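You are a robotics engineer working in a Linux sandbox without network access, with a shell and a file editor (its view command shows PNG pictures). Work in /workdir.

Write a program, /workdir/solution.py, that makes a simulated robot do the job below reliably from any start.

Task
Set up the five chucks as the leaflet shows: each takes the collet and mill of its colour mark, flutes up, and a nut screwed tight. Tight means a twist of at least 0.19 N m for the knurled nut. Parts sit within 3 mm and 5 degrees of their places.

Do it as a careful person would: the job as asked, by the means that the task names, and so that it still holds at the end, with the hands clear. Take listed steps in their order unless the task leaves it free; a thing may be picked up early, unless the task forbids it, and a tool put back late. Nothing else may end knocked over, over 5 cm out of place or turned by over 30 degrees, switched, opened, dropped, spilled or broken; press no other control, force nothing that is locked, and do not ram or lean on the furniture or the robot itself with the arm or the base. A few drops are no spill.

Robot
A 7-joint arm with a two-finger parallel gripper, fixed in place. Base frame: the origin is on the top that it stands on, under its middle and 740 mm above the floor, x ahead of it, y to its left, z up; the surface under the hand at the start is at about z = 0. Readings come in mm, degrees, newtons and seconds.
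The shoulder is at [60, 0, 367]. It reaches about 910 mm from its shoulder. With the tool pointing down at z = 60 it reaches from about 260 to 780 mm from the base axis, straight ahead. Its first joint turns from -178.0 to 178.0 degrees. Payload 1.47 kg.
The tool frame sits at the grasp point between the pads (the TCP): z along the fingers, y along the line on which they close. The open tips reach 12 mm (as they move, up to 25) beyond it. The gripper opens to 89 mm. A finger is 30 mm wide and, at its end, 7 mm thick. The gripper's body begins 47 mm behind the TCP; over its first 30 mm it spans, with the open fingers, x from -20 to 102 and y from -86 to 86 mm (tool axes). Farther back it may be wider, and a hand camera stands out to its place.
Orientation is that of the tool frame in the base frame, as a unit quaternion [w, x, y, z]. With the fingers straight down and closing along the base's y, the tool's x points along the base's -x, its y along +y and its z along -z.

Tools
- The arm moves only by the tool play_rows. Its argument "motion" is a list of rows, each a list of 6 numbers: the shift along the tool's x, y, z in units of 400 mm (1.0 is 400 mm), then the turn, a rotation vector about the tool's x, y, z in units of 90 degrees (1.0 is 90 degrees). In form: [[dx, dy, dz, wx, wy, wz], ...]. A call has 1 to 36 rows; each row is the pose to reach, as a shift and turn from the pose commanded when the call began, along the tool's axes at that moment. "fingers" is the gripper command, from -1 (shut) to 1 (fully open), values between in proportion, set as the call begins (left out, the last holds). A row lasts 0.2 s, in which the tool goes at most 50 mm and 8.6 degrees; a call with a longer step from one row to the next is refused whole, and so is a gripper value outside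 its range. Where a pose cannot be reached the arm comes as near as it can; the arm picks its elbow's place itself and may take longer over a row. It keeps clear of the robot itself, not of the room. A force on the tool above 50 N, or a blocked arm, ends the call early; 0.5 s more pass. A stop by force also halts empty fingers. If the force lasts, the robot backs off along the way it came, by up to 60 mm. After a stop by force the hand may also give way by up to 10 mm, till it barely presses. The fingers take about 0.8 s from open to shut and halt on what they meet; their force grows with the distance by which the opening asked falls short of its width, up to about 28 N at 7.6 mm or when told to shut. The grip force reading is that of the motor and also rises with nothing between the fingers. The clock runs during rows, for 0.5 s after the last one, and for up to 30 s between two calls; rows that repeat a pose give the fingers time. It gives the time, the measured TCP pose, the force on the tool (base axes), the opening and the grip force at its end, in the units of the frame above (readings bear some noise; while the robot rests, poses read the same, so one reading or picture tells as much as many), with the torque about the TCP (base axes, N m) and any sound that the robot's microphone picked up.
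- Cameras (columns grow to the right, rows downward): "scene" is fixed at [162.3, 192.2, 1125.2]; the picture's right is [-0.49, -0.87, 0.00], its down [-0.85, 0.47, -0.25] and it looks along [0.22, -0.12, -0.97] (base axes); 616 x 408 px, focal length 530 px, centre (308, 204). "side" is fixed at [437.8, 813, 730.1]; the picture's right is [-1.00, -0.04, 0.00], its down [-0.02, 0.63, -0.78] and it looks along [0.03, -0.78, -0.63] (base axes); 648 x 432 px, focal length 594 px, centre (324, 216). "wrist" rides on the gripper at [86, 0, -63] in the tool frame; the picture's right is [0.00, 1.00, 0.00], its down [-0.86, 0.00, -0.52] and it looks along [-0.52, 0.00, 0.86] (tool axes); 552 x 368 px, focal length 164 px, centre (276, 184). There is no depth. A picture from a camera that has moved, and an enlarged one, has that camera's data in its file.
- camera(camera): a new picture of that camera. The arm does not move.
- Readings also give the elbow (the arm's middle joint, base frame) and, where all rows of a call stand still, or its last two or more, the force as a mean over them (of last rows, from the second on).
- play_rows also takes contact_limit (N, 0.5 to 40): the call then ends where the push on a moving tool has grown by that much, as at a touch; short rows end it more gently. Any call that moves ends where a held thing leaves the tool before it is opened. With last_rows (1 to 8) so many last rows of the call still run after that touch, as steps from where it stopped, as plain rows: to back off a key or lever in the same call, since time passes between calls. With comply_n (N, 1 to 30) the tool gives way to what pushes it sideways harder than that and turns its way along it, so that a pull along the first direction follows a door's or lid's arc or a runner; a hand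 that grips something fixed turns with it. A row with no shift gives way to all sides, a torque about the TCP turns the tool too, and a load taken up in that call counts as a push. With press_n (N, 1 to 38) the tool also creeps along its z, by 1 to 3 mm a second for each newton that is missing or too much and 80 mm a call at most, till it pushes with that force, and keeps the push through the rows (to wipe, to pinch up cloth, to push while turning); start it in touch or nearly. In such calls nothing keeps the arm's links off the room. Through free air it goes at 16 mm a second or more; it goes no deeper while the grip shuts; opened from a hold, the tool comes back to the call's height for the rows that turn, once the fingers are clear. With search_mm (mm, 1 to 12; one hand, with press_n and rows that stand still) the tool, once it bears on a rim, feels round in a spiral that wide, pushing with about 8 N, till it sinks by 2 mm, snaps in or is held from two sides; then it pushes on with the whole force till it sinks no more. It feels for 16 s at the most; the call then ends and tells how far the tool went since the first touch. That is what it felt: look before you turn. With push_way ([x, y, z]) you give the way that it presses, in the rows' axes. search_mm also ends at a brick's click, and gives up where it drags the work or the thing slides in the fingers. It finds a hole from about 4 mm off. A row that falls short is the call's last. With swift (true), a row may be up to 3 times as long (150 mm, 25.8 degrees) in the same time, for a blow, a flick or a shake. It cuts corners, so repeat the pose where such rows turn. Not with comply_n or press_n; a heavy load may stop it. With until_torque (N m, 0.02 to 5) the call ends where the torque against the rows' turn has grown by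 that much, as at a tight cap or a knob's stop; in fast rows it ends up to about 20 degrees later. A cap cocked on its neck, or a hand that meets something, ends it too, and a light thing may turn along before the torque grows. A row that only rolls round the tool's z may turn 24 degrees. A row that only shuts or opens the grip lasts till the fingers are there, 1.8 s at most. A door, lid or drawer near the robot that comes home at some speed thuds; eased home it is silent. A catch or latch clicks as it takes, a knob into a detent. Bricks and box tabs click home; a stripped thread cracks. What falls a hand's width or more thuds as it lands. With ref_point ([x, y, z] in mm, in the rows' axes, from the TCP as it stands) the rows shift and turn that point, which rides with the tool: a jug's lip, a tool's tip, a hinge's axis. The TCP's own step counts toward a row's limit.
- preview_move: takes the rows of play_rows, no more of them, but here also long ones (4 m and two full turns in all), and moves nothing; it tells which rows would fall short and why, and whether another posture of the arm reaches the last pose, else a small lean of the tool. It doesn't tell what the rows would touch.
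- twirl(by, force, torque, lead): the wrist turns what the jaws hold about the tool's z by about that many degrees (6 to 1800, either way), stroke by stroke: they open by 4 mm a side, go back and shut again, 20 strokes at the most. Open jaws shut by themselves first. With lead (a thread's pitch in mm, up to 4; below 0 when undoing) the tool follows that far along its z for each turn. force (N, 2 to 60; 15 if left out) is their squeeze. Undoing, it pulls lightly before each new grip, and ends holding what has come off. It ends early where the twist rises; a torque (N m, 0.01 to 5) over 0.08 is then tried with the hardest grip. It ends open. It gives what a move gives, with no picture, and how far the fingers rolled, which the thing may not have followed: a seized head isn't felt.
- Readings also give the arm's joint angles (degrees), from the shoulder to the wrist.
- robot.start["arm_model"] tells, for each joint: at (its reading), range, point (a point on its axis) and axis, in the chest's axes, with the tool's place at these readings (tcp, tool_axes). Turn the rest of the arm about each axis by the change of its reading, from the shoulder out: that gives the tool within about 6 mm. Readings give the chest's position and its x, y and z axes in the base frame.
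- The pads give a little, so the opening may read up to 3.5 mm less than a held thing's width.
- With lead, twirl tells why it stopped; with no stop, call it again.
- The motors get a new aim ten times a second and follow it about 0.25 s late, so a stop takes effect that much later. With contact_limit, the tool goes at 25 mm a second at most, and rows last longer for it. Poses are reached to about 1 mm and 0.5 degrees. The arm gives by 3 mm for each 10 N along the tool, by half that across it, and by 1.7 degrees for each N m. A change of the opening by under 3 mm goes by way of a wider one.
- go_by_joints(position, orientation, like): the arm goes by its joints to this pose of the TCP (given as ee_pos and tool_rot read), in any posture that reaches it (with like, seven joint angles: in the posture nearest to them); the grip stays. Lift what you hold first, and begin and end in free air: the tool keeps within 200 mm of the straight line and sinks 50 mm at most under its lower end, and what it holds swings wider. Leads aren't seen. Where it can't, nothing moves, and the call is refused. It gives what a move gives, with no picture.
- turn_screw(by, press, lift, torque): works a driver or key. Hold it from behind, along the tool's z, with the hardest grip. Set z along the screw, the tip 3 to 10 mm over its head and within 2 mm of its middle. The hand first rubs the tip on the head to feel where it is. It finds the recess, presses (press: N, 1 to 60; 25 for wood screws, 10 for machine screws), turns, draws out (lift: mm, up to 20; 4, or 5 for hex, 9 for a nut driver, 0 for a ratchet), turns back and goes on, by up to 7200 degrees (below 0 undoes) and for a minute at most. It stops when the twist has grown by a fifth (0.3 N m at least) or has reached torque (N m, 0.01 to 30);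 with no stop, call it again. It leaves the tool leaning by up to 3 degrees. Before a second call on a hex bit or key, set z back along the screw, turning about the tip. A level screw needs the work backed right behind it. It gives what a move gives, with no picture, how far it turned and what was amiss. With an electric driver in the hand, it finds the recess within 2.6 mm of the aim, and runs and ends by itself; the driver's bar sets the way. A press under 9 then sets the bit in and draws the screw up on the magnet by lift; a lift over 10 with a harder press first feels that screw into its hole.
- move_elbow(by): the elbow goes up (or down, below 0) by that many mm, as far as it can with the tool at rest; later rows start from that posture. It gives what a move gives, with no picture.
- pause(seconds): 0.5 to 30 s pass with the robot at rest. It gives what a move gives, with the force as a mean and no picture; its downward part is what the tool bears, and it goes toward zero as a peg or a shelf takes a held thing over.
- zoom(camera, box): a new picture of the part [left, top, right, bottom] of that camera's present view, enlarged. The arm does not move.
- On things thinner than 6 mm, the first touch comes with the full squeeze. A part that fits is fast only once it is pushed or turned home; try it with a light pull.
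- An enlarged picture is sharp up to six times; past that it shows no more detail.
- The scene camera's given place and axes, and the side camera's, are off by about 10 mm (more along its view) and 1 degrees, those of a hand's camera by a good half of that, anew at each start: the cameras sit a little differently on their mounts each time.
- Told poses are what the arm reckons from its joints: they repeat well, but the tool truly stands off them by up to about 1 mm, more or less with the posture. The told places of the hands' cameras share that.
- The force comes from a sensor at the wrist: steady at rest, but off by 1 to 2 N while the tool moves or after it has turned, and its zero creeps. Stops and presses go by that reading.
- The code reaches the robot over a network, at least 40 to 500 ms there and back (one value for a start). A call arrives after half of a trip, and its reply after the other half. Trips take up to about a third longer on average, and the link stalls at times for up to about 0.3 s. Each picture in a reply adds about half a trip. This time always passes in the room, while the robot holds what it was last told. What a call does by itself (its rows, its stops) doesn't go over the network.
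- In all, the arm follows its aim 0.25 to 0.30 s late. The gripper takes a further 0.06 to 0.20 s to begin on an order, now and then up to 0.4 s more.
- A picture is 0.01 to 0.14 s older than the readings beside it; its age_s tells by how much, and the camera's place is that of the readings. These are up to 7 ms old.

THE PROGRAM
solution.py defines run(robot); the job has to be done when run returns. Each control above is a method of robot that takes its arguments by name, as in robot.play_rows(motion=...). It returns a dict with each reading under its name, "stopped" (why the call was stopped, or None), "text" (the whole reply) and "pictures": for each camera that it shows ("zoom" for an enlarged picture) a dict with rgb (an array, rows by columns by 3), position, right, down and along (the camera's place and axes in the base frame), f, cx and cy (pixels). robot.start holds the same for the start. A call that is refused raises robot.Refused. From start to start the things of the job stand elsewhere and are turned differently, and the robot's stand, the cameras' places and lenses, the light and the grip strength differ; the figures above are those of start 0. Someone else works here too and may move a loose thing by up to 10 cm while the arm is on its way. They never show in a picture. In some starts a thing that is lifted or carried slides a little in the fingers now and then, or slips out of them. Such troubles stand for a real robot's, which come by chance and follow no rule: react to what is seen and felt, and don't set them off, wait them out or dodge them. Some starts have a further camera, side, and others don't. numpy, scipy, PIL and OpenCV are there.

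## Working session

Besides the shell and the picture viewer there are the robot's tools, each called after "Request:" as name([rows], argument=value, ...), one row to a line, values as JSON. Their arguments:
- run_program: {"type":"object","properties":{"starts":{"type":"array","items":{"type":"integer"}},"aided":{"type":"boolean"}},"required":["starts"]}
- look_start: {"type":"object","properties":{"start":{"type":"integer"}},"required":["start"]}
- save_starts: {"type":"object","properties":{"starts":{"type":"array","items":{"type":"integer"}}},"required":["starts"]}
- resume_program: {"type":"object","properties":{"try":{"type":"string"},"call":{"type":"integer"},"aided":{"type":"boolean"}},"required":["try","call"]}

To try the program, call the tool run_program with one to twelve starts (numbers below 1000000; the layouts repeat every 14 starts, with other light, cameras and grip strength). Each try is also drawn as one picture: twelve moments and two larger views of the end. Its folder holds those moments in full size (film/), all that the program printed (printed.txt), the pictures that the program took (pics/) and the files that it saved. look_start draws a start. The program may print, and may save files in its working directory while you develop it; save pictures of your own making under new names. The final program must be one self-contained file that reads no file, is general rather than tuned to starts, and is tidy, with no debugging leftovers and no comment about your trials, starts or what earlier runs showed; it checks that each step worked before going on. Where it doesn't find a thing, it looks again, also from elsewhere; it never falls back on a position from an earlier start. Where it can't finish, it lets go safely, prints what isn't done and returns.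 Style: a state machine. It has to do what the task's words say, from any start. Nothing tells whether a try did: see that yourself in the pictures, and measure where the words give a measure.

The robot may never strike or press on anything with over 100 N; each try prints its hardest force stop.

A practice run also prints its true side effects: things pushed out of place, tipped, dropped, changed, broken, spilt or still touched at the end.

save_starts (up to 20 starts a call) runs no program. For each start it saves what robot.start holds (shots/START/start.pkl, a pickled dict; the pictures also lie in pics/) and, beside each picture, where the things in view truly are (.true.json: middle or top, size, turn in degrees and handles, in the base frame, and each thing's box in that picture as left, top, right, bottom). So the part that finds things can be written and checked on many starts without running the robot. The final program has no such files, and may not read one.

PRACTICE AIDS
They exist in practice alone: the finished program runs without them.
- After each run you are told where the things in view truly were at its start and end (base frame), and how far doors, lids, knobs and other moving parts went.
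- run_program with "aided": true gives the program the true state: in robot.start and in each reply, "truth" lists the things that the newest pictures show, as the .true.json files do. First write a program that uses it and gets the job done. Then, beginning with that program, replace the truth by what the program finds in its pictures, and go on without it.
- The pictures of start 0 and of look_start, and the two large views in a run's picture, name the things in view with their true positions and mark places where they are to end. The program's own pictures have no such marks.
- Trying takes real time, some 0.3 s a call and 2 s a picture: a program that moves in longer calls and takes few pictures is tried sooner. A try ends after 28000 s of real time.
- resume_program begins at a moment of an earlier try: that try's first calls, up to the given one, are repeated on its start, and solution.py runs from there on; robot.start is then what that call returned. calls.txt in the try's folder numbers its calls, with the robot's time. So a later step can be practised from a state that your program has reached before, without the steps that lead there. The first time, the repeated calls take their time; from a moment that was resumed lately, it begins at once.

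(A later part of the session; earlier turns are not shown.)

```bash
cd /workdir/dev; cat src/90_job.py
```

```text
# ----------------------------------------------------------------- the job

MOST_FAILURES = 9    # with one part
MOST_TROUBLES = 40   # in all
FREE_RUN = 1000.     # a nut runs down freely for nearly three turns
THREAD_LEAD = 1.5
TIGHT = .3
SURE = .7            # how well a close look must fit to leave no doubt
BLIND = Solid(Frame.flat(0, 0), (-2e3, -2e3, -100), (2e3, 2e3, 290))


class State(Enum):
    SURVEY = auto()
    CALIBRATE = auto()
    MAP = auto()
    SEARCH = auto()
    CHOOSE = auto()
    APPROACH = auto()
    GRASP = auto()
    CARRY = auto()
    INSERT = auto()
    RESUME = auto()
    TIGHTEN = auto()
    VERIFY = auto()
    PARK = auto()
    NUDGE = auto()
    SHOVE = auto()
    RECOVER = auto()
    RECHECK = auto()
    RETIRE = auto()
    END = auto()


def stations(outline):
    """Postures high over the known mat, by azimuth, from which to survey it."""
    found = {}
    for azimuth, reach in product(range(-140, 75, 30), (440, 465, 490, 410, 380, 350)):
        q = plain_posture(azimuth, reach, 400, 20)
        inside = cv2.pointPolygonTest(outline, tool_at(q).p[:2].tolist(), True)
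        if inside > 105 and self_gap(link_frames(q)) > 5:
            found.setdefault(azimuth, q)
    return found


class Job:
    """The state machine. Each state is the method of its name and returns the next state."""

    def __init__(self, robot):
        self.arm = Arm(robot)
        self.eyes = Eyes(self.arm)
        self.overview = [View(picture) for picture in robot.start["pictures"].values()]
        self.parts = [kind(colour) for kind in (Collet, Mill, Nut) for colour in COLOURS]
        self.bench = None
        self.wide_views, self.views = [], []
        self.former_views, self.former_frames = [], {}  # of the last survey that found everything
        self.looks = []    # the part, the place, the frame found and its sureness, for each close look
        self.searches = self.troubles = 0
        self.part = self.pick = self.place = None
        self.parking = self.block_doubted = False
        self.held = None   # the part's frame in the tool's, while it is in the hand
        self.way_out = []  # poses that lead the hand back into free air

    def run(self):
        state = State.SURVEY
        while state is not State.END:
            note("state", state.name, str(self.part))
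            try:
                state = getattr(self, state.name.lower())()
            except Trouble as trouble:
                print(f"{state.name.lower()}: {trouble}")
                note("trouble", state.name, str(trouble))
                self.troubles += 1
                state = State.RECOVER if self.troubles < MOST_TROUBLES else State.RETIRE

    # -- moving and looking

    def things(self, without=None):
        parts = [part.solid() for part in self.parts if part.frame and part is not without]
        return self.bench.solids() + STAND + parts

    def obstacles(self):
        return self.things(self.part) + self.bench.walls()

    def go(self, posture):
        hand = hand_spheres(self.arm.opening, self.part.spheres(self.held) if self.held else None)
        if self.bench:
            toll = self.bench.toll if self.held else None
            self.arm.travel(posture, Space(self.things(), self.bench.walls() + self.bench.headroom(), hand, toll))
        else:
            self.arm.travel(posture, Space([BLIND], [], hand))

    def look_at(self, points, distance, slants, headings, rolls, margin=0.):
        """A list with a view of the points, or with none; angles count from their azimuth."""
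        azimuth, bench = azimuth_of(points.mean(0)), self.bench
        plan = plan_look(points, distance, slants, azimuth + headings, azimuth + rolls,
                         self.things() + bench.walls() + bench.headroom(), bench.covers() + bench.rack)
        if plan.path is None:
            return []
        try:
            self.go(plan.posture)
        except NoWay:
            return []
        return [self.eyes.on(points, margin)]

    def back_out(self):
        while self.way_out:
            tool = self.way_out.pop()
            if not self.arm.line(tool, step=20):
                self.arm.move(tool, step=20)

    def holding(self):
        return abs(self.arm.opening - 2 * self.part.radius + 1) < 4

    def look_in_hand(self, view, tolerance=0.):
        """Follows a slide of the part in the fingers."""
        held = view.tool.inverse() @ self.part.locate_held([view], view.tool @ self.held)
        if length(held.p - self.held.p) > tolerance:
            self.held = held

    def let_go(self, frame):
        self.part.frame, self.held = frame, None
        self.arm.grip(2 * self.part.radius + FINGER_ROOM - 2)

    def over(self, foot, axis=UP):
        """The tool's pose at which the held part has its foot there and points along the axis."""
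        axes = swing((self.arm.aim @ self.held).z, axis) @ self.arm.aim.R
        return Frame(foot - axes @ self.held.p, axes)

    def lower(self, foot, axis=UP):
        """Lowers the held part until it touches or its foot is there; gives the foot's height."""
        arm = self.arm
        if (arm.aim @ self.held).p[2] < foot[2] + 12 or arm.line(self.over(foot + UP * 10, axis), contact_limit=4):
            arm.line(self.over(foot, axis), step=1.5, contact_limit=4)
        return (arm.tool @ self.held).p[2]

    # -- finding the parts

    def seat(self, part):
        return self.bench.chuck(part.colour, part.seat - THREAD_LEAD * min(part.turned / 360, 3))

    def at_seat(self, part):
        return part.frame is not None and part.tilt() < ASKEW and length(part.frame.p - self.seat(part).p) < 3

    def vacant(self, part, frame):
        return gap(frame, part.shape, [other.solid() for other in self.parts if other.frame]) > -4

    def look_closely(self, part, near):
        """Looks for the part near a point from three sides, and takes a sure sighting as its place."""
        views = []
        for slants, heading in ((about(32, 7, 1), -80), (about(0, 15, 2), 0), (about(32, 7, 1), 80)):
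            sight = partial(self.look_at, near + circle(12, 4, 8), margin=50)
            views += (sight(210, slants, about(heading, 25, 2), about(0, 30, 3))
                      or sight(320, about(slants[0], 12, 2), about(heading, 25, 3), about(0, 30, 3)))
        frame, sureness = part.examine(views, near, self.things(), self.bench.covers()) if views else (None, 0)
        self.looks.append((part, near, frame, sureness))
        if sureness > SURE:
            self.adopt(part, frame)

    def adopt(self, part, frame):
        part.frame = frame
        if self.at_seat(part):
            part.frame, part.done = self.seat(part), part.kind != "nut"
        elif any(length(other.frame.p - frame.p) < 15 for other in self.parts
                 if other.frame and other.kind == part.kind == "nut" and other is not part):
            part.frame = None

    def seen_on_chuck(self, part):
        mark = self.seat(part).points(circle(part.radius, part.mark, 8))
        views = self.look_at(mark, 220, about(26, 5, 1), about(0, 30, 3), about(0, 30, 3), 25)
        return bool(views) and part.seated(views, self.seat(part))

    def track_down(self, part, leads):
        """Looks closely where the part was, where the bench has changed and at the doubtful leads."""
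        known = [other.rims(frame, 8) for other, former in self.former_frames.items()
                 for frame in (former, other.frame) if frame and other.frame is not former]
        places = [part.last] if part.last is not None and part is not self.part else []
        places += changes(self.views, self.former_views, self.bench, known)[:self.searches + 1]
        places += [frame.point(UP * part.mark) for score, frame in leads if score > .35 / self.searches][:self.searches + 1]
        for near in places:
            if part.frame is None and all(length(near - look[1]) > 25 for look in self.looks if look[0] is part):
                self.look_closely(part, near)
        _, _, frame, sureness = max((look for look in self.looks if look[0] is part), key=itemgetter(3), default=[0] * 4)
        if part.frame is None and sureness > SURE - .05 * self.searches:
            self.adopt(part, frame)

    def find_parts(self, missing):
        """Takes clear sightings as they are, and tracks the other parts down."""
        finder = Finder(self.views, self.bench)
        for part in missing:
            score, frame = next((lead for lead in finder.leads(part) if self.vacant(part, lead[1])), (0, None))
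            note("lead", part.kind, part.colour, score, frame)
            if score > .55 and frame.z[2] > .99 and not part.failures:
                part.frame = frame
        for part in missing:
            if part.frame is None:
                self.track_down(part, [lead for lead in finder.leads(part) if self.vacant(part, lead[1])])

    # -- the states

    def survey(self):
        """Sweeps the wrist camera over the whole bench."""
        if self.bench is None:
            self.arm.move(self.arm.aim.moved(UP * max(0, 380 - self.arm.tool.p[2])), opening=WIDE)
        for view in self.former_views:
            view.masks.clear()
        self.wide_views, self.views, visited = [], [], []
        while True:
            ahead = {azimuth: q for azimuth, q in stations(mat_outline(self.overview + self.wide_views)).items()
                     if azimuth not in visited}
            if not ahead:
                return State.MAP if self.arm.joint_errors.any() else State.CALIBRATE
            visited.append(min(ahead, key=lambda azimuth: abs(azimuth - azimuth_of(self.arm.tool.p))))
            self.go(ahead[visited[-1]])
            if self.arm.opening < WIDE - 3 and not self.held:
                self.arm.grip(WIDE)
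            self.wide_views.append(self.eyes.whole())
            self.views += [self.eyes.zoom((.5, row), .5) for row in (.27, .66)]

    def calibrate(self):
        """Finds how the wrist camera sits, by looking at the block from several sides."""
        self.bench = Bench(self.wide_views, self.views)
        block, screens, mount = self.bench.block, self.bench.screens, self.eyes.mount
        labels = block.points(grid(CHUCK_X, [-48], [LABEL_Z]))
        for slant, heading, roll in ((0, 0, 85), (35, 90, 40), (35, 0, 0), (-20, 0, 0), (35, -90, -40), (0, 0, -85)):
            self.views += self.look_at(labels, 290, about(slant, 10, 1), about(heading, 25, 2), about(roll, 15, 2), 55)
        fit_block(self.views, block, screens, (30, 22, 14, 10, 7, 4, 4, 2, 1.5), mount, least_share=.7)
        mount.correct(self.wide_views)
        self.arm.joint_errors = mount.error[6:]
        note('mount', self.eyes.mount.error)
        return State.MAP

    def map(self):
        """Works out where the fixtures are, and which of the loose parts are still where they were."""
        seated = [part for part in self.parts if self.at_seat(part)]
        self.bench = bench = Bench(self.wide_views, self.views, self.bench)
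        for rack in bench.rack[:1]:
            corners = rack.frame.points(grid((-150, 150), (-80, 80), (30, 70)))
            for heading in (-30, 30):
                self.views += self.look_at(corners, 300, (40, 30, -40), about(heading, 20, 1), about(0, 30, 1))
        note('bench', bench.block, [s.frame for s in bench.leaflet[1:2] + bench.rack + bench.tray[:1]])
        for part in self.parts:
            if part in seated:
                part.frame = self.seat(part)
            elif part.frame and part.score(self.views, part.frame, bench.covers(), doubt=.25) < .45:
                part.lose()
        self.searches, self.looks = 0, []
        return State.SEARCH

    def search(self):
        """Looks at what has been seen least, more closely each time, and finds the loose parts."""
        self.searches += 1
        tried = []
        for _ in range(5):
            places = self.bench.unseen(self.views, .3 + .4 * self.searches)
            places = places[distance_to(tried, places) > 0]
            near = length(places[:, None] - places) < 150
            if not len(places) or near.sum(1).max() < 6:
                break
            patch = places[near[near.sum(1).argmax()]]
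            tried.append(Solid.cylinder(Frame(patch.mean(0)), 160, -99, 99))
            self.views += self.look_at(np.r_[patch, patch.mean(0) + circle(120, 0, 6)], 330,
                                       about(20, 17, 2), about(0, 40, 2), about(0, 40, 2))
        missing = [part for part in self.waiting() if part.frame is None and not (self.held and part is self.part)]
        self.find_parts(missing)
        self.bench.add_rack_step([part.frame.p for part in self.parts if part.kind == "mill" and part.frame])
        note("found", [(part.kind, part.colour, part.frame) for part in self.parts])
        if all(part.frame for part in missing):
            self.former_views, self.former_frames = self.views, {part: part.frame for part in self.parts}
        elif self.searches < 3:
            return State.SEARCH
        return State.CARRY if self.held else State.CHOOSE

    def waiting(self):
        """The parts that are still to be set, leaving out the chucks that had to be given up."""
        given_up = {part.colour for part in self.parts if part.failures >= MOST_FAILURES and not part.done}
        return [part for part in self.parts if not part.done and part.colour not in given_up]

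    def choose(self):
        """Takes the parts in the leaflet's order; one that keeps giving trouble waits for the others of its kind."""
        waiting = self.waiting()
        if not waiting:
            return State.RETIRE
        due = [part for part in waiting if part.kind == waiting[0].kind]
        if not any(part.frame for part in due):
            for part in due:
                part.failures += 3
            return State.SURVEY
        self.part = min((part for part in due if part.frame),
                        key=lambda part: (part.failures // 2, -part.failures, abs(reach_of(part.frame.p) - 450)))
        return State.APPROACH

    def approach(self):
        """Plans the transfer, goes to the part and looks where it is now."""
        part, expected = self.part, self.part.frame
        if part.kind == "nut" and self.at_seat(part):
            return State.RESUME
        transfer = plan_transfer(part, self.bench, self.obstacles())
        note("plan", transfer)
        if transfer is None:
            return State.NUDGE
        self.arm.grip(transfer.opening)
        self.go(transfer.pick.posture)
        part.lose()
        part.frame = part.locate([self.eyes.on(part.rims(expected), 25)], expected, 15)
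        shift = part.frame.point(UP * part.tips) - expected.point(UP * part.tips)
        if length(shift) > 8 or angle_between(part.frame.z, expected.z) > ASKEW:
            if part.tilt() > LYING:
                part.lose()
            raise Trouble(f"the {part} rests otherwise than was thought")
        self.pick, self.parking = [tool.moved(shift) for tool in transfer.pick.path], transfer.parking
        return State.GRASP

    def grasp(self):
        """Goes down round the part, closes on it and lifts it."""
        arm, part = self.arm, self.part
        _, hover, lifted, grasp = self.pick
        rest = part.frame
        part.lose()
        arm.move(hover)
        for back, tool in ((hover, lifted), (lifted, grasp)):
            self.way_out.append(back)
            if not arm.line(tool, contact_limit=5) and length(arm.tool.p - grasp.p) > 5.5:
                raise Trouble(f"the hand met something on its way to the {part}")
        arm.grip(0)
        if not self.holding():
            raise Trouble(f"the fingers did not close on the {part}")
        held = arm.tool.inverse() @ rest @ Frame(UP * part.tips)
        held = Frame(held.p * [1, 0, 1], swing(held.z, held.z * [1, 0, 1]) @ held.R)
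        self.held = held @ Frame(-UP * part.tips)
        self.back_out()
        if self.parking:
            return State.PARK
        if self.holding():
            self.look_in_hand(self.eyes.on(part.rims(arm.tool @ self.held), 10), 4)
        return State.CARRY

    def bring(self, plan):
        """Takes the held part to where a plan to set it down begins."""
        if plan.path is None:
            raise Trouble(f"the {self.part} cannot be set down as it is held")
        if self.holding():
            self.go(plan.posture)
        if not self.holding():
            raise Trouble(f"the {self.part} has left the fingers")

    def carry(self):
        """Takes the part over its chuck, and looks whether the block still stands there."""
        part = self.part
        self.place = plan_insert(part, self.held.inverse(), self.bench.chuck(part.colour), self.obstacles())
        note("place", self.place)
        self.bring(self.place)
        in_hand = Solid.cylinder(self.arm.tool @ self.held, part.radius + 3, -5, part.height)
        self.block_doubted = not (self.block_doubted or self.bench.block_stands(self.eyes.zoom((.5, .35), .65), [in_hand]))
        return State.SURVEY if self.block_doubted else State.INSERT

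    def aim_at_chuck(self):
        """Looks how the part sits in the hand and where its chuck's axis is; gives the latter."""
        part, chuck = self.part, self.bench.chuck(self.part.colour)
        view = self.eyes.on(np.r_[part.rims(self.arm.tool @ self.held), chuck.points(circle(16, 95, 8))], 10)
        self.look_in_hand(view)
        if part.kind == "mill":
            collet, share = Collet(part.colour).fit([view], chuck.moved(UP * Collet.seat), (1, 1, .01, .01, .01))
            if share > .5 and length(collet.p[:2] - chuck.p[:2]) < 3:
                chuck = collet
        note("aim", self.held, chuck)
        return chuck.p * [1, 1, 0]

    def insert(self):
        """Lowers the part onto its chuck, feeling for the way in if it lands on the rim."""
        arm, part = self.arm, self.part
        axis = self.aim_at_chuck()
        home = release_height(part, self.held.inverse())
        self.way_out = [self.over(axis + UP * (part.entry + part.spare))]
        arm.move(self.way_out[0])
        depth = home - 2 * (home == part.seat)
        height = self.lower(axis + UP * depth)
        note("foot", height, home)
        if home + 4 < height < part.entry + 8 and self.holding():
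            arm.feel_down(4 + part.failures)
            height = self.lower(np.r_[(arm.aim @ self.held).p[:2], depth])
            note("foot", height, home)
        if height > max(home + 4, part.seat + 10) and self.holding():
            raise Trouble(f"the {part} does not go home")
        part.done = part.kind == "mill" and self.holding() and abs(height - part.seat) < 2.5
        self.let_go(self.seat(part))
        return State.TIGHTEN if part.kind == "nut" else State.VERIFY

    def resume(self):
        """Goes back to a nut that is on its chuck but not yet tight."""
        part = self.part
        self.place = plan_insert(part, part.grip(), self.bench.chuck(part.colour), self.obstacles())
        if self.place.path is None:
            raise Trouble(f"the hand cannot get at the {part}")
        self.arm.grip(2 * part.radius + FINGER_ROOM - 2)
        self.go(self.place.posture)
        return State.TIGHTEN

    def stroke(self):
        """One turn of the hand with the nut; gives how far it went and the twist at its end."""
        arm, most = self.arm, self.place.stroke
        idle, roll, creeping = arm.torque[2], 0., False
        while roll < most - 3 and arm.torque[2] - idle < TIGHT and not arm.cramped():
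            free = FREE_RUN - self.part.turned - roll
            if creeping:
                roll += arm.roll(3, 3, THREAD_LEAD)
            else:
                angle = min(most - roll, free if free > 10 else 120)
                went = arm.roll(angle, 23 if free > 10 else 5, THREAD_LEAD, until_torque=.2)
                roll, creeping = roll + went, went < angle
            note("stroke", self.part.turned + roll, arm.torque[2] - idle, arm.force)
        return roll, arm.torque[2] - idle

    def tighten(self):
        """Screws the nut down by one stroke, and goes on until the wrist feels that it is tight."""
        arm, part = self.arm, self.part
        start = Frame(part.frame.point(part.grip().p), self.place.path[-1].R)
        self.way_out = [start.moved(UP * 70)]
        arm.move(start, contact_limit=8)
        arm.grip(0)
        if not self.holding():
            if not part.turned:
                part.lose()
            raise Trouble(f"the {part} is not on its chuck")
        roll, twist = self.stroke()
        if twist >= TIGHT and part.turned + roll < FREE_RUN / 2:
            arm.roll(-roll - 20, 23, THREAD_LEAD)
            raise Trouble(f"the {part} binds before it is down")
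        part.turned += roll
        self.let_go(self.seat(part))
        if twist >= TIGHT:
            note("tight", part.turned, twist)
            part.done, self.way_out = True, [arm.aim.moved(UP * 70)]
            return State.VERIFY
        arm.roll(-roll, 23)
        if roll < 20:
            raise Trouble(f"the arm has no room to turn the {part}")
        if part.turned > 2 * FREE_RUN:
            raise Trouble(f"the {part} does not get tight")
        return State.TIGHTEN

    def verify(self):
        """Draws the hand back. A part that was not felt to be home is looked at, if need be from the side."""
        part = self.part
        self.back_out()
        part.done = (part.done or part.seated([self.eyes.on(part.rims(part.frame), 15)], part.frame)
                     or self.seen_on_chuck(part))
        if not part.done:
            part.lose()
            raise Trouble(f"the {part} does not sit right")
        return State.CHOOSE

    def park(self):
        """Stands or lays the part on the mat, to be gripped anew."""
        part, grip, solids = self.part, self.held.inverse(), self.obstacles()
        for upright in (True, False) if can_stand(part, grip) else (False, True):
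            plan = plan_park(part, grip, upright, parking_places(self.arm.tool.p, self.bench, solids), solids)
            if plan.path:
                break
        self.bring(plan)
        rest = plan.path[-1] @ self.held
        rest = rest.moved(-UP * part.rims(rest)[:, 2].min())
        self.way_out = [plan.path[1]]
        self.arm.move(plan.path[1])
        self.lower(rest.p - UP * 8, rest.z)
        self.let_go(self.arm.tool @ self.held if rest.z[2] < .9 else rest)
        self.back_out()
        part.parkings += 1
        if part.parkings > 2:
            raise Trouble(f"the {part} had to be set down again")
        return State.APPROACH if self.parking else State.CHOOSE

    def nudge(self):
        """Rolls a part that the hand cannot get round toward free space, by stroking over its top."""
        arm, part = self.arm, self.part
        plan = plan_nudge(part, self.obstacles()) if part.tilt() > ASKEW or part.failures > 2 else NO_PLAN
        note("nudge", plan)
        if part.tilt() > LYING and (plan.path is None or part.failures % 4 == 3):
            return State.SHOVE
        if plan.path:
            hover, touch, end = plan.path
            arm.grip(0)
            self.go(plan.posture)
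            for _ in range(3):
                self.way_out = [hover]
                if arm.line(touch.moved(UP * 5), contact_limit=3) and arm.line(touch.moved(-UP * 3), step=1, contact_limit=2):
                    break
                arm.line(arm.aim.moved(-UP))
                arm.line(arm.aim.moved(end.p - touch.p + UP), step=15)
                self.back_out()
        part.lose()
        raise Trouble(f"the hand cannot get round the {part}")

    def shove(self):
        """Pushes a lying part that cannot be rolled free out of its gap."""
        arm, part = self.arm, self.part
        plan = plan_shove(part, self.bench, self.obstacles())
        note("shove", plan)
        if plan.path:
            hover, start, end = plan.path
            arm.grip(0)
            self.go(plan.posture)
            self.way_out = [hover]
            arm.line(start, contact_limit=3)
            if length(arm.tool.p - start.p) < 4:
                arm.line(end, contact_limit=8)
                self.way_out = [hover.moved(arm.tool.p - start.p)]
                part.frame = part.frame.moved(arm.tool.p - start.p)
        part.lose()
        raise Trouble(f"the hand cannot get round the {part}")

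    def recover(self):
        """Gets the hand back into free air after a step has failed."""
        part = self.part
        if part is None:
            return State.SURVEY
        part.failures += 1
        self.arm.rest()
        if self.held and self.holding():
            self.back_out()
            return State.CARRY if part.failures % 3 and not self.parking else State.PARK
        if self.held:
            below = (self.arm.tool @ self.held).point(UP * part.mark)[:2]
            part.last = np.r_[below, self.bench.level(below) + 30]
        self.let_go(part.frame)
        self.back_out()
        return State.CHOOSE if part.frame else State.RECHECK

    def recheck(self):
        """Looks for the part where it was lost; if it is not there, the bench is surveyed anew."""
        part = self.part
        if length((part.last - self.seat(part).p)[:2]) < 30 and self.seen_on_chuck(part):
            self.adopt(part, self.seat(part))
        else:
            self.look_closely(part, part.last)
        return State.CHOOSE if part.frame else State.SURVEY

    def retire(self):
        """Sets down what is still held, takes the hand clear and tells what is left undone."""
        try:
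            if self.held:
                self.way_out = [self.arm.aim]
                self.lower((self.arm.aim @ self.held).p * [1, 1, 0] - UP * 4)
                self.let_go(None)
            self.back_out()
            self.go(plain_posture(azimuth_of(self.arm.tool.p), 440, 400, 20))
            note("end view", self.eyes.on(self.bench.block.points(grid((-220, 220), (-70, 70), (35, 150)))) and 0)
        except Trouble as trouble:
            print(f"retire: {trouble}")
        for part in self.parts:
            if not part.done:
                print(f"not done: the {part}")
        return State.END


def run(robot):
    Job(robot).run()
```

```bash
cd /workdir/dev; cat src/80_plan.py
```

```text
# ---------------------------------------------------------------- planning

LEANS = (0, -10, 10, -20, 20, -30, 30, -38, 38, -45, 45, -52, 52)
FINGER_ROOM = 12.
MOST_ROLL = 148.
# Ways out from a grasp, each as a shift and a step back along the fingers.
BACKWARD = [(0, 0, 0, 60)]
UPWARD = [(0, 0, 45, 30), (0, 0, 80, 0)]
SIDEWAYS = [(*way, 0) for way in circle(60, 25, 8)]


class Plan(NamedTuple):
    """A row of tool poses, and the posture in which to begin it."""
    cost: float
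    path: list = None
    posture: np.ndarray = None
    stroke: float = 0.


class Transfer(NamedTuple):
    """How to pick a part up, and whether it is only to be parked for a better grip."""
    pick: Plan
    opening: float
    parking: bool


NO_PLAN = Plan(np.inf)
cost_of = attrgetter("cost")


def posture_cost(q):
    swivel = np.sin(np.radians(q[..., 1])) * np.sin(np.radians(q[..., 2]))
    stretch = np.maximum(52 - q[..., 3], 0)
    cramp = np.maximum(25 - joint_margin(q), 0)
    return ((swivel / .4) ** 2 + (q[..., 2] / 80) ** 2 + (q[..., 4] / 60) ** 2 + (q[..., 6] / 110) ** 4
            + (stretch / 6) ** 2 + (cramp / 10) ** 2)


def usable(q):
    return (joint_margin(q) > 8) & (q[..., 3] > 38) & (np.abs(q[..., 2]) < 115)


def crowding(gaps, least, ample):
    """A cost that grows as a gap shrinks from ample, and is endless under least."""
    return np.where(gaps < least, np.inf, 4 * (np.maximum(ample - gaps, 0) / (ample - least)) ** 2)


def hand_cost(tools, spheres, solids):
    """For each option, how closely the hand passes the solids in any of its poses."""
    doubt = np.clip(-spheres[:, 2] - 72, 0, 6)
    centres = np.stack([tool.points(spheres[:, :3]) for tool in tools])
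    middle = centres.mean((0, 1, 2))
    extent = length(centres - middle).max() + 60
    cost = np.zeros(centres.shape[1])
    for solid in solids:
        if solid.distance(middle) < extent:
            gaps = solid.distance(centres).min(0) - spheres[:, 3]
            cost += np.where(gaps.min(1) < 1, np.inf, 2 * crowding((gaps - doubt).min(1), -5, 14))
    return cost


def choose(tools, costs, solids, stroke=0.):
    """The best of several rows of tool poses, with a posture that can follow it.

    tools lists, for each step, the poses of all options. With a stroke, the last
    joint must be free to turn on by that much at the last step.
    """
    options = np.flatnonzero(np.isfinite(costs))
    rolls = np.arange(-MOST_ROLL, MOST_ROLL - stroke, 1.5)
    last = tools[-1].pick(options)
    qs = postures(Frame(last.p[:, None], last.R[:, None]), rolls).reshape(-1, 7)
    options = np.repeat(options, 4 * len(rolls))
    kept = np.flatnonzero(usable(qs))
    kept = kept[link_frames(qs[kept])[3].p[:, 2] > 290]
    kept = kept[::len(kept) // 3000 * 2 + 1]
    options, chain = options[kept], [qs[kept]]
    for tool in tools[-2::-1]:
        chain.insert(0, nearest_posture(tool.pick(options), chain[0]))
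    chain = np.stack(chain, 1)
    smooth = (length(np.diff(link_frames(chain)[3].p, axis=1)) < 170).all(1)
    cost = costs[options] + posture_cost(chain + np.eye(7)[6] * stroke / 2).max(1)
    order = np.flatnonzero(usable(chain).all(1) & smooth)
    order = order[np.argsort(cost[order])]
    turning = np.outer(np.arange(30, stroke + 1, 30), np.eye(7)[6])
    best = NO_PLAN
    for i in range(0, len(order), 150):
        batch = order[i:i + 150]
        if cost[batch[0]] >= best.cost:
            break
        frames = link_frames(np.concatenate([chain[batch], chain[batch, -1:] + turning], 1))
        total = cost[batch] + crowding(self_gap(frames).min(1), 2, 25) + crowding(arm_gap(frames, solids).min(1), 10, 40)
        k = batch[total.argmin()]
        if total.min() < best.cost:
            best = Plan(total.min(), [tool.pick(options[k]) for tool in tools], chain[k, 0], stroke)
    return best


def round_about(frame, grip, pitch):
    """The tool's poses for a grip on a part at frame, all round the part's axis."""
    angles = np.arange(0, 360, pitch)
    return frame @ Frame(np.zeros((len(angles), 3)), rot(2, angles)) @ grip


def step_back(tools, grip):
    """A camera that looks down a standing part's axis is drawn back, to see the part's side too."""
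    return tools.moved(-70 * unit(tools.z * [1, 1, 0]) * (np.minimum(grip.R[2, 0], tools.R[:, 2, :1]) > .25))


def lowest_tip(part, grip):
    """How far above a held part's foot the fingers end."""
    return grip.points(grid((-15, 15), [0], [tip_reach(2 * part.radius)]))[:, 2].min()


def plan_pick(part, grip, solids, slack=0):
    """The path runs: look, hover, lifted, grasp. Slack lets the hand pass that much closer."""
    width = 2 * part.radius
    empty = np.r_[hand_spheres(width + FINGER_ROOM - slack), finger_spheres(width)]
    laden = hand_spheres(width, part.spheres(grip.inverse()) - [0, 0, 0, 3])
    for spheres in (empty, laden):
        spheres[spheres[:, 2] < -30, 3] -= slack
    if part.tilt() > LYING:  # the fingertips may brush the ground
        solids = [solid._replace(frame=solid.frame.moved(-3 * UP)) for solid in solids]
    grasps = round_about(facing(part.frame, part.frame.p + [1, 0, 1e3]), grip, 3.75)
    level = np.abs(grasps.R[:, 2, 1]) < (.05 if part.tilt() > LYING else .3) + slack / 10
    free = np.flatnonzero(level & np.isfinite(hand_cost([grasps], empty, solids)))
    lift = max(part.lift, part.entry + 8 - part.frame.p[2]) if part.on_chuck() else part.lift
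    over = max(lift, part.height + 3 - lowest_tip(part, grip))
    best = NO_PLAN
    for extra, rise, exits in ((0, lift, BACKWARD), (1, lift, UPWARD), (3, over, SIDEWAYS)):
        if len(free) and extra + 4 < best.cost:
            grasp, exits = grasps.pick(np.repeat(free, len(exits))), np.tile(exits, (len(free), 1))
            lifted = grasp.moved(UP * rise)
            passed = [lifted.moved(share * (exits[:, :3] - grasp.z * exits[:, 3:])) for share in (0, .3, .6, 1)]
            look = step_back(passed[-1], grip)
            costs = extra + hand_cost([look, grasp] + passed, empty, solids) + hand_cost(passed, laden, solids) / 4
            best = min(best, choose([look, passed[-1], lifted, grasp], costs, solids), key=cost_of)
    return best


def plan_place(part, grip, target, rise, solids, strokes=(0,)):
    """The path runs: look, hover, release."""
    release = round_about(target, grip, 7.5)
    hover = release.moved(UP * rise)
    look = step_back(hover, grip)
    width = 2 * part.radius
    spheres = np.r_[hand_spheres(width + FINGER_ROOM - 2), finger_spheres(width)]
    best = NO_PLAN
    for extra, stroke in enumerate(strokes):
        if extra < best.cost:
            poses = [look] + [release.moved(UP * rise * share) for share in (0, .3, .6, 1)]
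            poses += [release @ Frame(UP * 4.5, rot(2, roll)) for roll in np.arange(0, stroke + 1, 7.5) if stroke]
            plan = choose([look, hover, release], extra + hand_cost(poses, spheres, solids), solids, stroke)
            best = min(best, plan, key=cost_of)
    return best


def release_height(part, grip):
    """The height of a part's foot at which the fingers let go of it over a chuck."""
    return part.seat if part.kind == "nut" else max(part.seat, part.entry + 2.5 - lowest_tip(part, grip))


def plan_insert(part, grip, chuck, solids):
    foot = release_height(part, grip)
    if foot > part.entry - 8:
        return NO_PLAN
    strokes = (240, 180, 120, 90, 60) if part.kind == "nut" else (0,)
    return plan_place(part, grip, chuck.moved(UP * foot), part.entry + part.spare - foot, solids, strokes)


def parking_places(near, bench, solids):
    """Free spots of the mat, the handiest first."""
    places = spots(bench.top, 20, 15).reshape(-1, 3)
    others = [solid for solid in solids if solid is not bench.top]
    room = np.min([distance_to(others, places), distance_to(others, places + UP * 90) - 20, bench.inset(places)], 0)
    cost = length(places - near) + 8 * np.maximum(90 - room, 0) + 5 * np.maximum(np.abs(reach_of(places) - 450) - 140, 0)
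    for _ in range(8):
        place = places[np.where(room > 50, cost, np.inf).argmin()] * [1, 1, 0]
        yield place
        cost[length(places - place) < 90] = np.inf


def can_stand(part, grip):
    return angle_between(-grip.z, UP) < 56 and lowest_tip(part, grip) > 1


def plan_park(part, grip, upright, places, solids):
    """A plan to stand or lay a part at one of the places, such that it is easy to pick up again."""
    parked = copy(part)
    tilt, yaws, lean, short = (0, [0], 0, 0) if upright else (part.flat, (180, 135, 225, 90, 270), -45, 15)
    for place, yaw in product(places, yaws):
        parked.frame = part.rest(tilt, azimuth_of(place) + yaw).moved(place)
        plan = plan_place(part, grip, parked.frame.moved(UP * short), 50, solids)
        if plan.path and plan_pick(parked, parked.grip(lean), solids).path:
            return plan
    return NO_PLAN


def grips(part):
    """The leans and heights at which a part may be gripped, each with a cost."""
    tilt = part.tilt()
    for higher, slope in product(part.shifts, LEANS):
        cost = 3.7 * np.sqrt(abs(higher))
        if tilt < LYING:
            yield slope, higher, cost + (slope / 18) ** 2 + 2 * bool(slope)
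        else:
            yield from ((slope + lean, higher, cost + (slope / 40) ** 2) for lean in (-tilt, tilt) if abs(slope + lean) < 146)


def plan_transfer(part, bench, solids):
    """The best way to pick a part up such that it can also be set down; None if there is none."""
    chuck = bench.chuck(part.colour)
    if part.kind == "nut" and not plan_insert(part, Nut(part.colour).grip(), chuck, solids).path:
        raise Trouble(f"the hand cannot get at the {part.colour} chuck")
    options = [(cost + 12, lean, higher, True) for lean, higher, cost in grips(part)]
    options += [(cost, lean, higher, False) for lean, higher, cost in grips(part)
                if (lean == 0 and part.tilt() < ASKEW if part.kind == "nut" else abs(lean) < 62)]
    for slack in (0, 3, 6):
        best, least, picks = None, np.inf, {}
        for cost, lean, higher, parking in sorted(options):
            if cost >= least:
                break
            grip = part.grip(lean, higher)
            pick = picks[lean, higher] = picks.get((lean, higher)) or plan_pick(part, grip, solids, slack)
            if cost + pick.cost < least and not (parking and best and not best.parking and part.kind != "nut"):
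                place = (plan_park(part, grip, can_stand(part, grip), parking_places(part.frame.p, bench, solids), solids)
                         if parking else plan_insert(part, grip, chuck, solids))
                if place.path:
                    best, least = Transfer(pick, 2 * part.radius + FINGER_ROOM - slack, parking), cost + pick.cost
                    note("option", lean, higher, slack, parking, least)
        if best:
            return best
    return None


def plan_nudge(part, solids):
    """A plan to roll a part out of a tight spot with the shut fingers. The path runs: hover, touch, end."""
    tilt = np.radians(part.tilt())
    over_mark = min(part.radius / (np.sin(tilt) + 1e-6), part.height - part.mark if np.cos(tilt) > .7 else np.inf,
                    part.mark if np.cos(tilt) < -.7 else np.inf)
    heading, roll, _ = grid(bearing(*part.frame.z[1::-1]) + np.arange(0, 360, 30), (0, 180), [0]).T
    ways, axes = rot(2, heading)[..., 0], rot(2, heading + roll) @ rot(0, 180)
    touch = part.frame.point(UP * part.mark) + UP * (over_mark + tip_reach(0)) + ways * max(16.2 - part.radius, 0)
    path = [Frame(touch + shift, axes) for shift in (UP * 50 + ways * 10, 0, ways * 30)]
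    lengthwise = np.abs(ways @ part.frame.z)
    free = (gap(part.frame.moved(ways * 25 + UP * 4), part.shape, solids) > 1) & (lengthwise < .6)
    costs = hand_cost([tool.moved(ways * 4) for tool in path], hand_spheres(0), solids)
    return choose(path, np.where(free, costs + 30 * lengthwise, np.inf), solids)


def plan_shove(part, bench, solids):
    """A plan to push a lying part lengthwise out of a gap with the shut fingers. The path runs: hover, start, end."""
    ends = part.spheres(part.frame)[[0, -1]]
    raised = [solid for solid in solids if solid.frame.p[2] + solid.high[2] > ends[:, 2].min()]
    roll, lean, cant = grid((0, 90, 180, 270), about(0, 20, 2), about(0, 10, 3)).T
    face, runs = grid(np.linspace(-15, 15, 7), (-7, 0, 7), [tip_reach(0)]), np.arange(20, 200, 10)
    best = NO_PLAN
    for askew, backward in product(about(0, 3, 7), (0, 1)):
        course = rot(2, bearing(*part.frame.z[1::-1]) + askew + 180 * backward)
        way, rear, radius = course[:, 0], ends[backward, :3], ends[backward, 3]
        moved = part.frame.moved(grid(runs, (0, -20, 20), [0]).reshape(3, -1, 3) @ course.T)
        room = np.where(bench.inset(moved.p) > 60, gap(moved, part.shape, raised), -np.inf)
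        free = runs[(room.max(0) > 15) & (np.minimum.accumulate(room[0]) > -4)]
        if len(free) and abs(askew) + free[0] / 20 < best.cost:
            axes = course @ rot(2, roll) @ rot(1, lean) @ rot(0, 180 + cant)
            tips = face @ transposed(axes)
            lowest = tips[..., 2:] < tips[..., 2:].min(1, keepdims=True) + .5
            shifts = grid([0], np.linspace(-12, 12, 9), (3 - radius, radius - 4.5)) @ course.T
            origins = shifts[:, None] - (tips * lowest).sum(1) / lowest.sum(1)
            miss = length(np.cross(origins[:, :, None] + tips, way)).min(-1).ravel()
            start = Frame(rear - 22 * way + origins.reshape(-1, 3), np.tile(axes, (len(shifts), 1, 1)))
            start, miss = start.pick(miss < radius - 2), miss[miss < radius - 2]
            path = [start.moved(-50 * start.z)] + [start.moved(way * run) for run in np.linspace(0, free[0] + 22, 10)]
            costs = hand_cost(path, hand_spheres(0), solids) + hand_cost(path[:2], hand_spheres(0), [part.solid()])
            best = min(best, choose(path[:2] + path[-1:], costs + miss + abs(askew) + free[0] / 20, solids), key=cost_of)
    return best


def plan_look(points, distance, slants, headings, rolls, solids, screens):
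    """A plan to aim the camera at the points, past the screens.

    Its line of sight is off the vertical by one of the slants, toward one of the
    headings; the camera's side of the hand is turned to one of the rolls.
    """
    slant, heading, roll = grid(slants, headings, rolls).T
    axes = rot(2, heading) @ rot(1, -slant) @ rot(2, roll - heading) @ rot(1, -20) @ rot(0, 180)
    tools = Frame(points.mean(0) - axes @ (WRIST_CAMERA.p + distance * rot(1, -20)[:, 2]), axes)
    eyes = tools.point(WRIST_CAMERA.p)[:, None]
    hidden = np.any([hides(screen, eyes, points) for screen in screens], 0).mean(1)
    costs = crowding(gap(tools, hand_spheres(WIDE), solids), 25, 60) + np.where(hidden > .7, np.inf, 20 * hidden)
    costs += ((slant - slants[0]) / 10) ** 2 + ((heading - headings[0]) / 25) ** 2 + ((roll - rolls[0]) / 20) ** 2
    return choose([tools], costs, solids)
```

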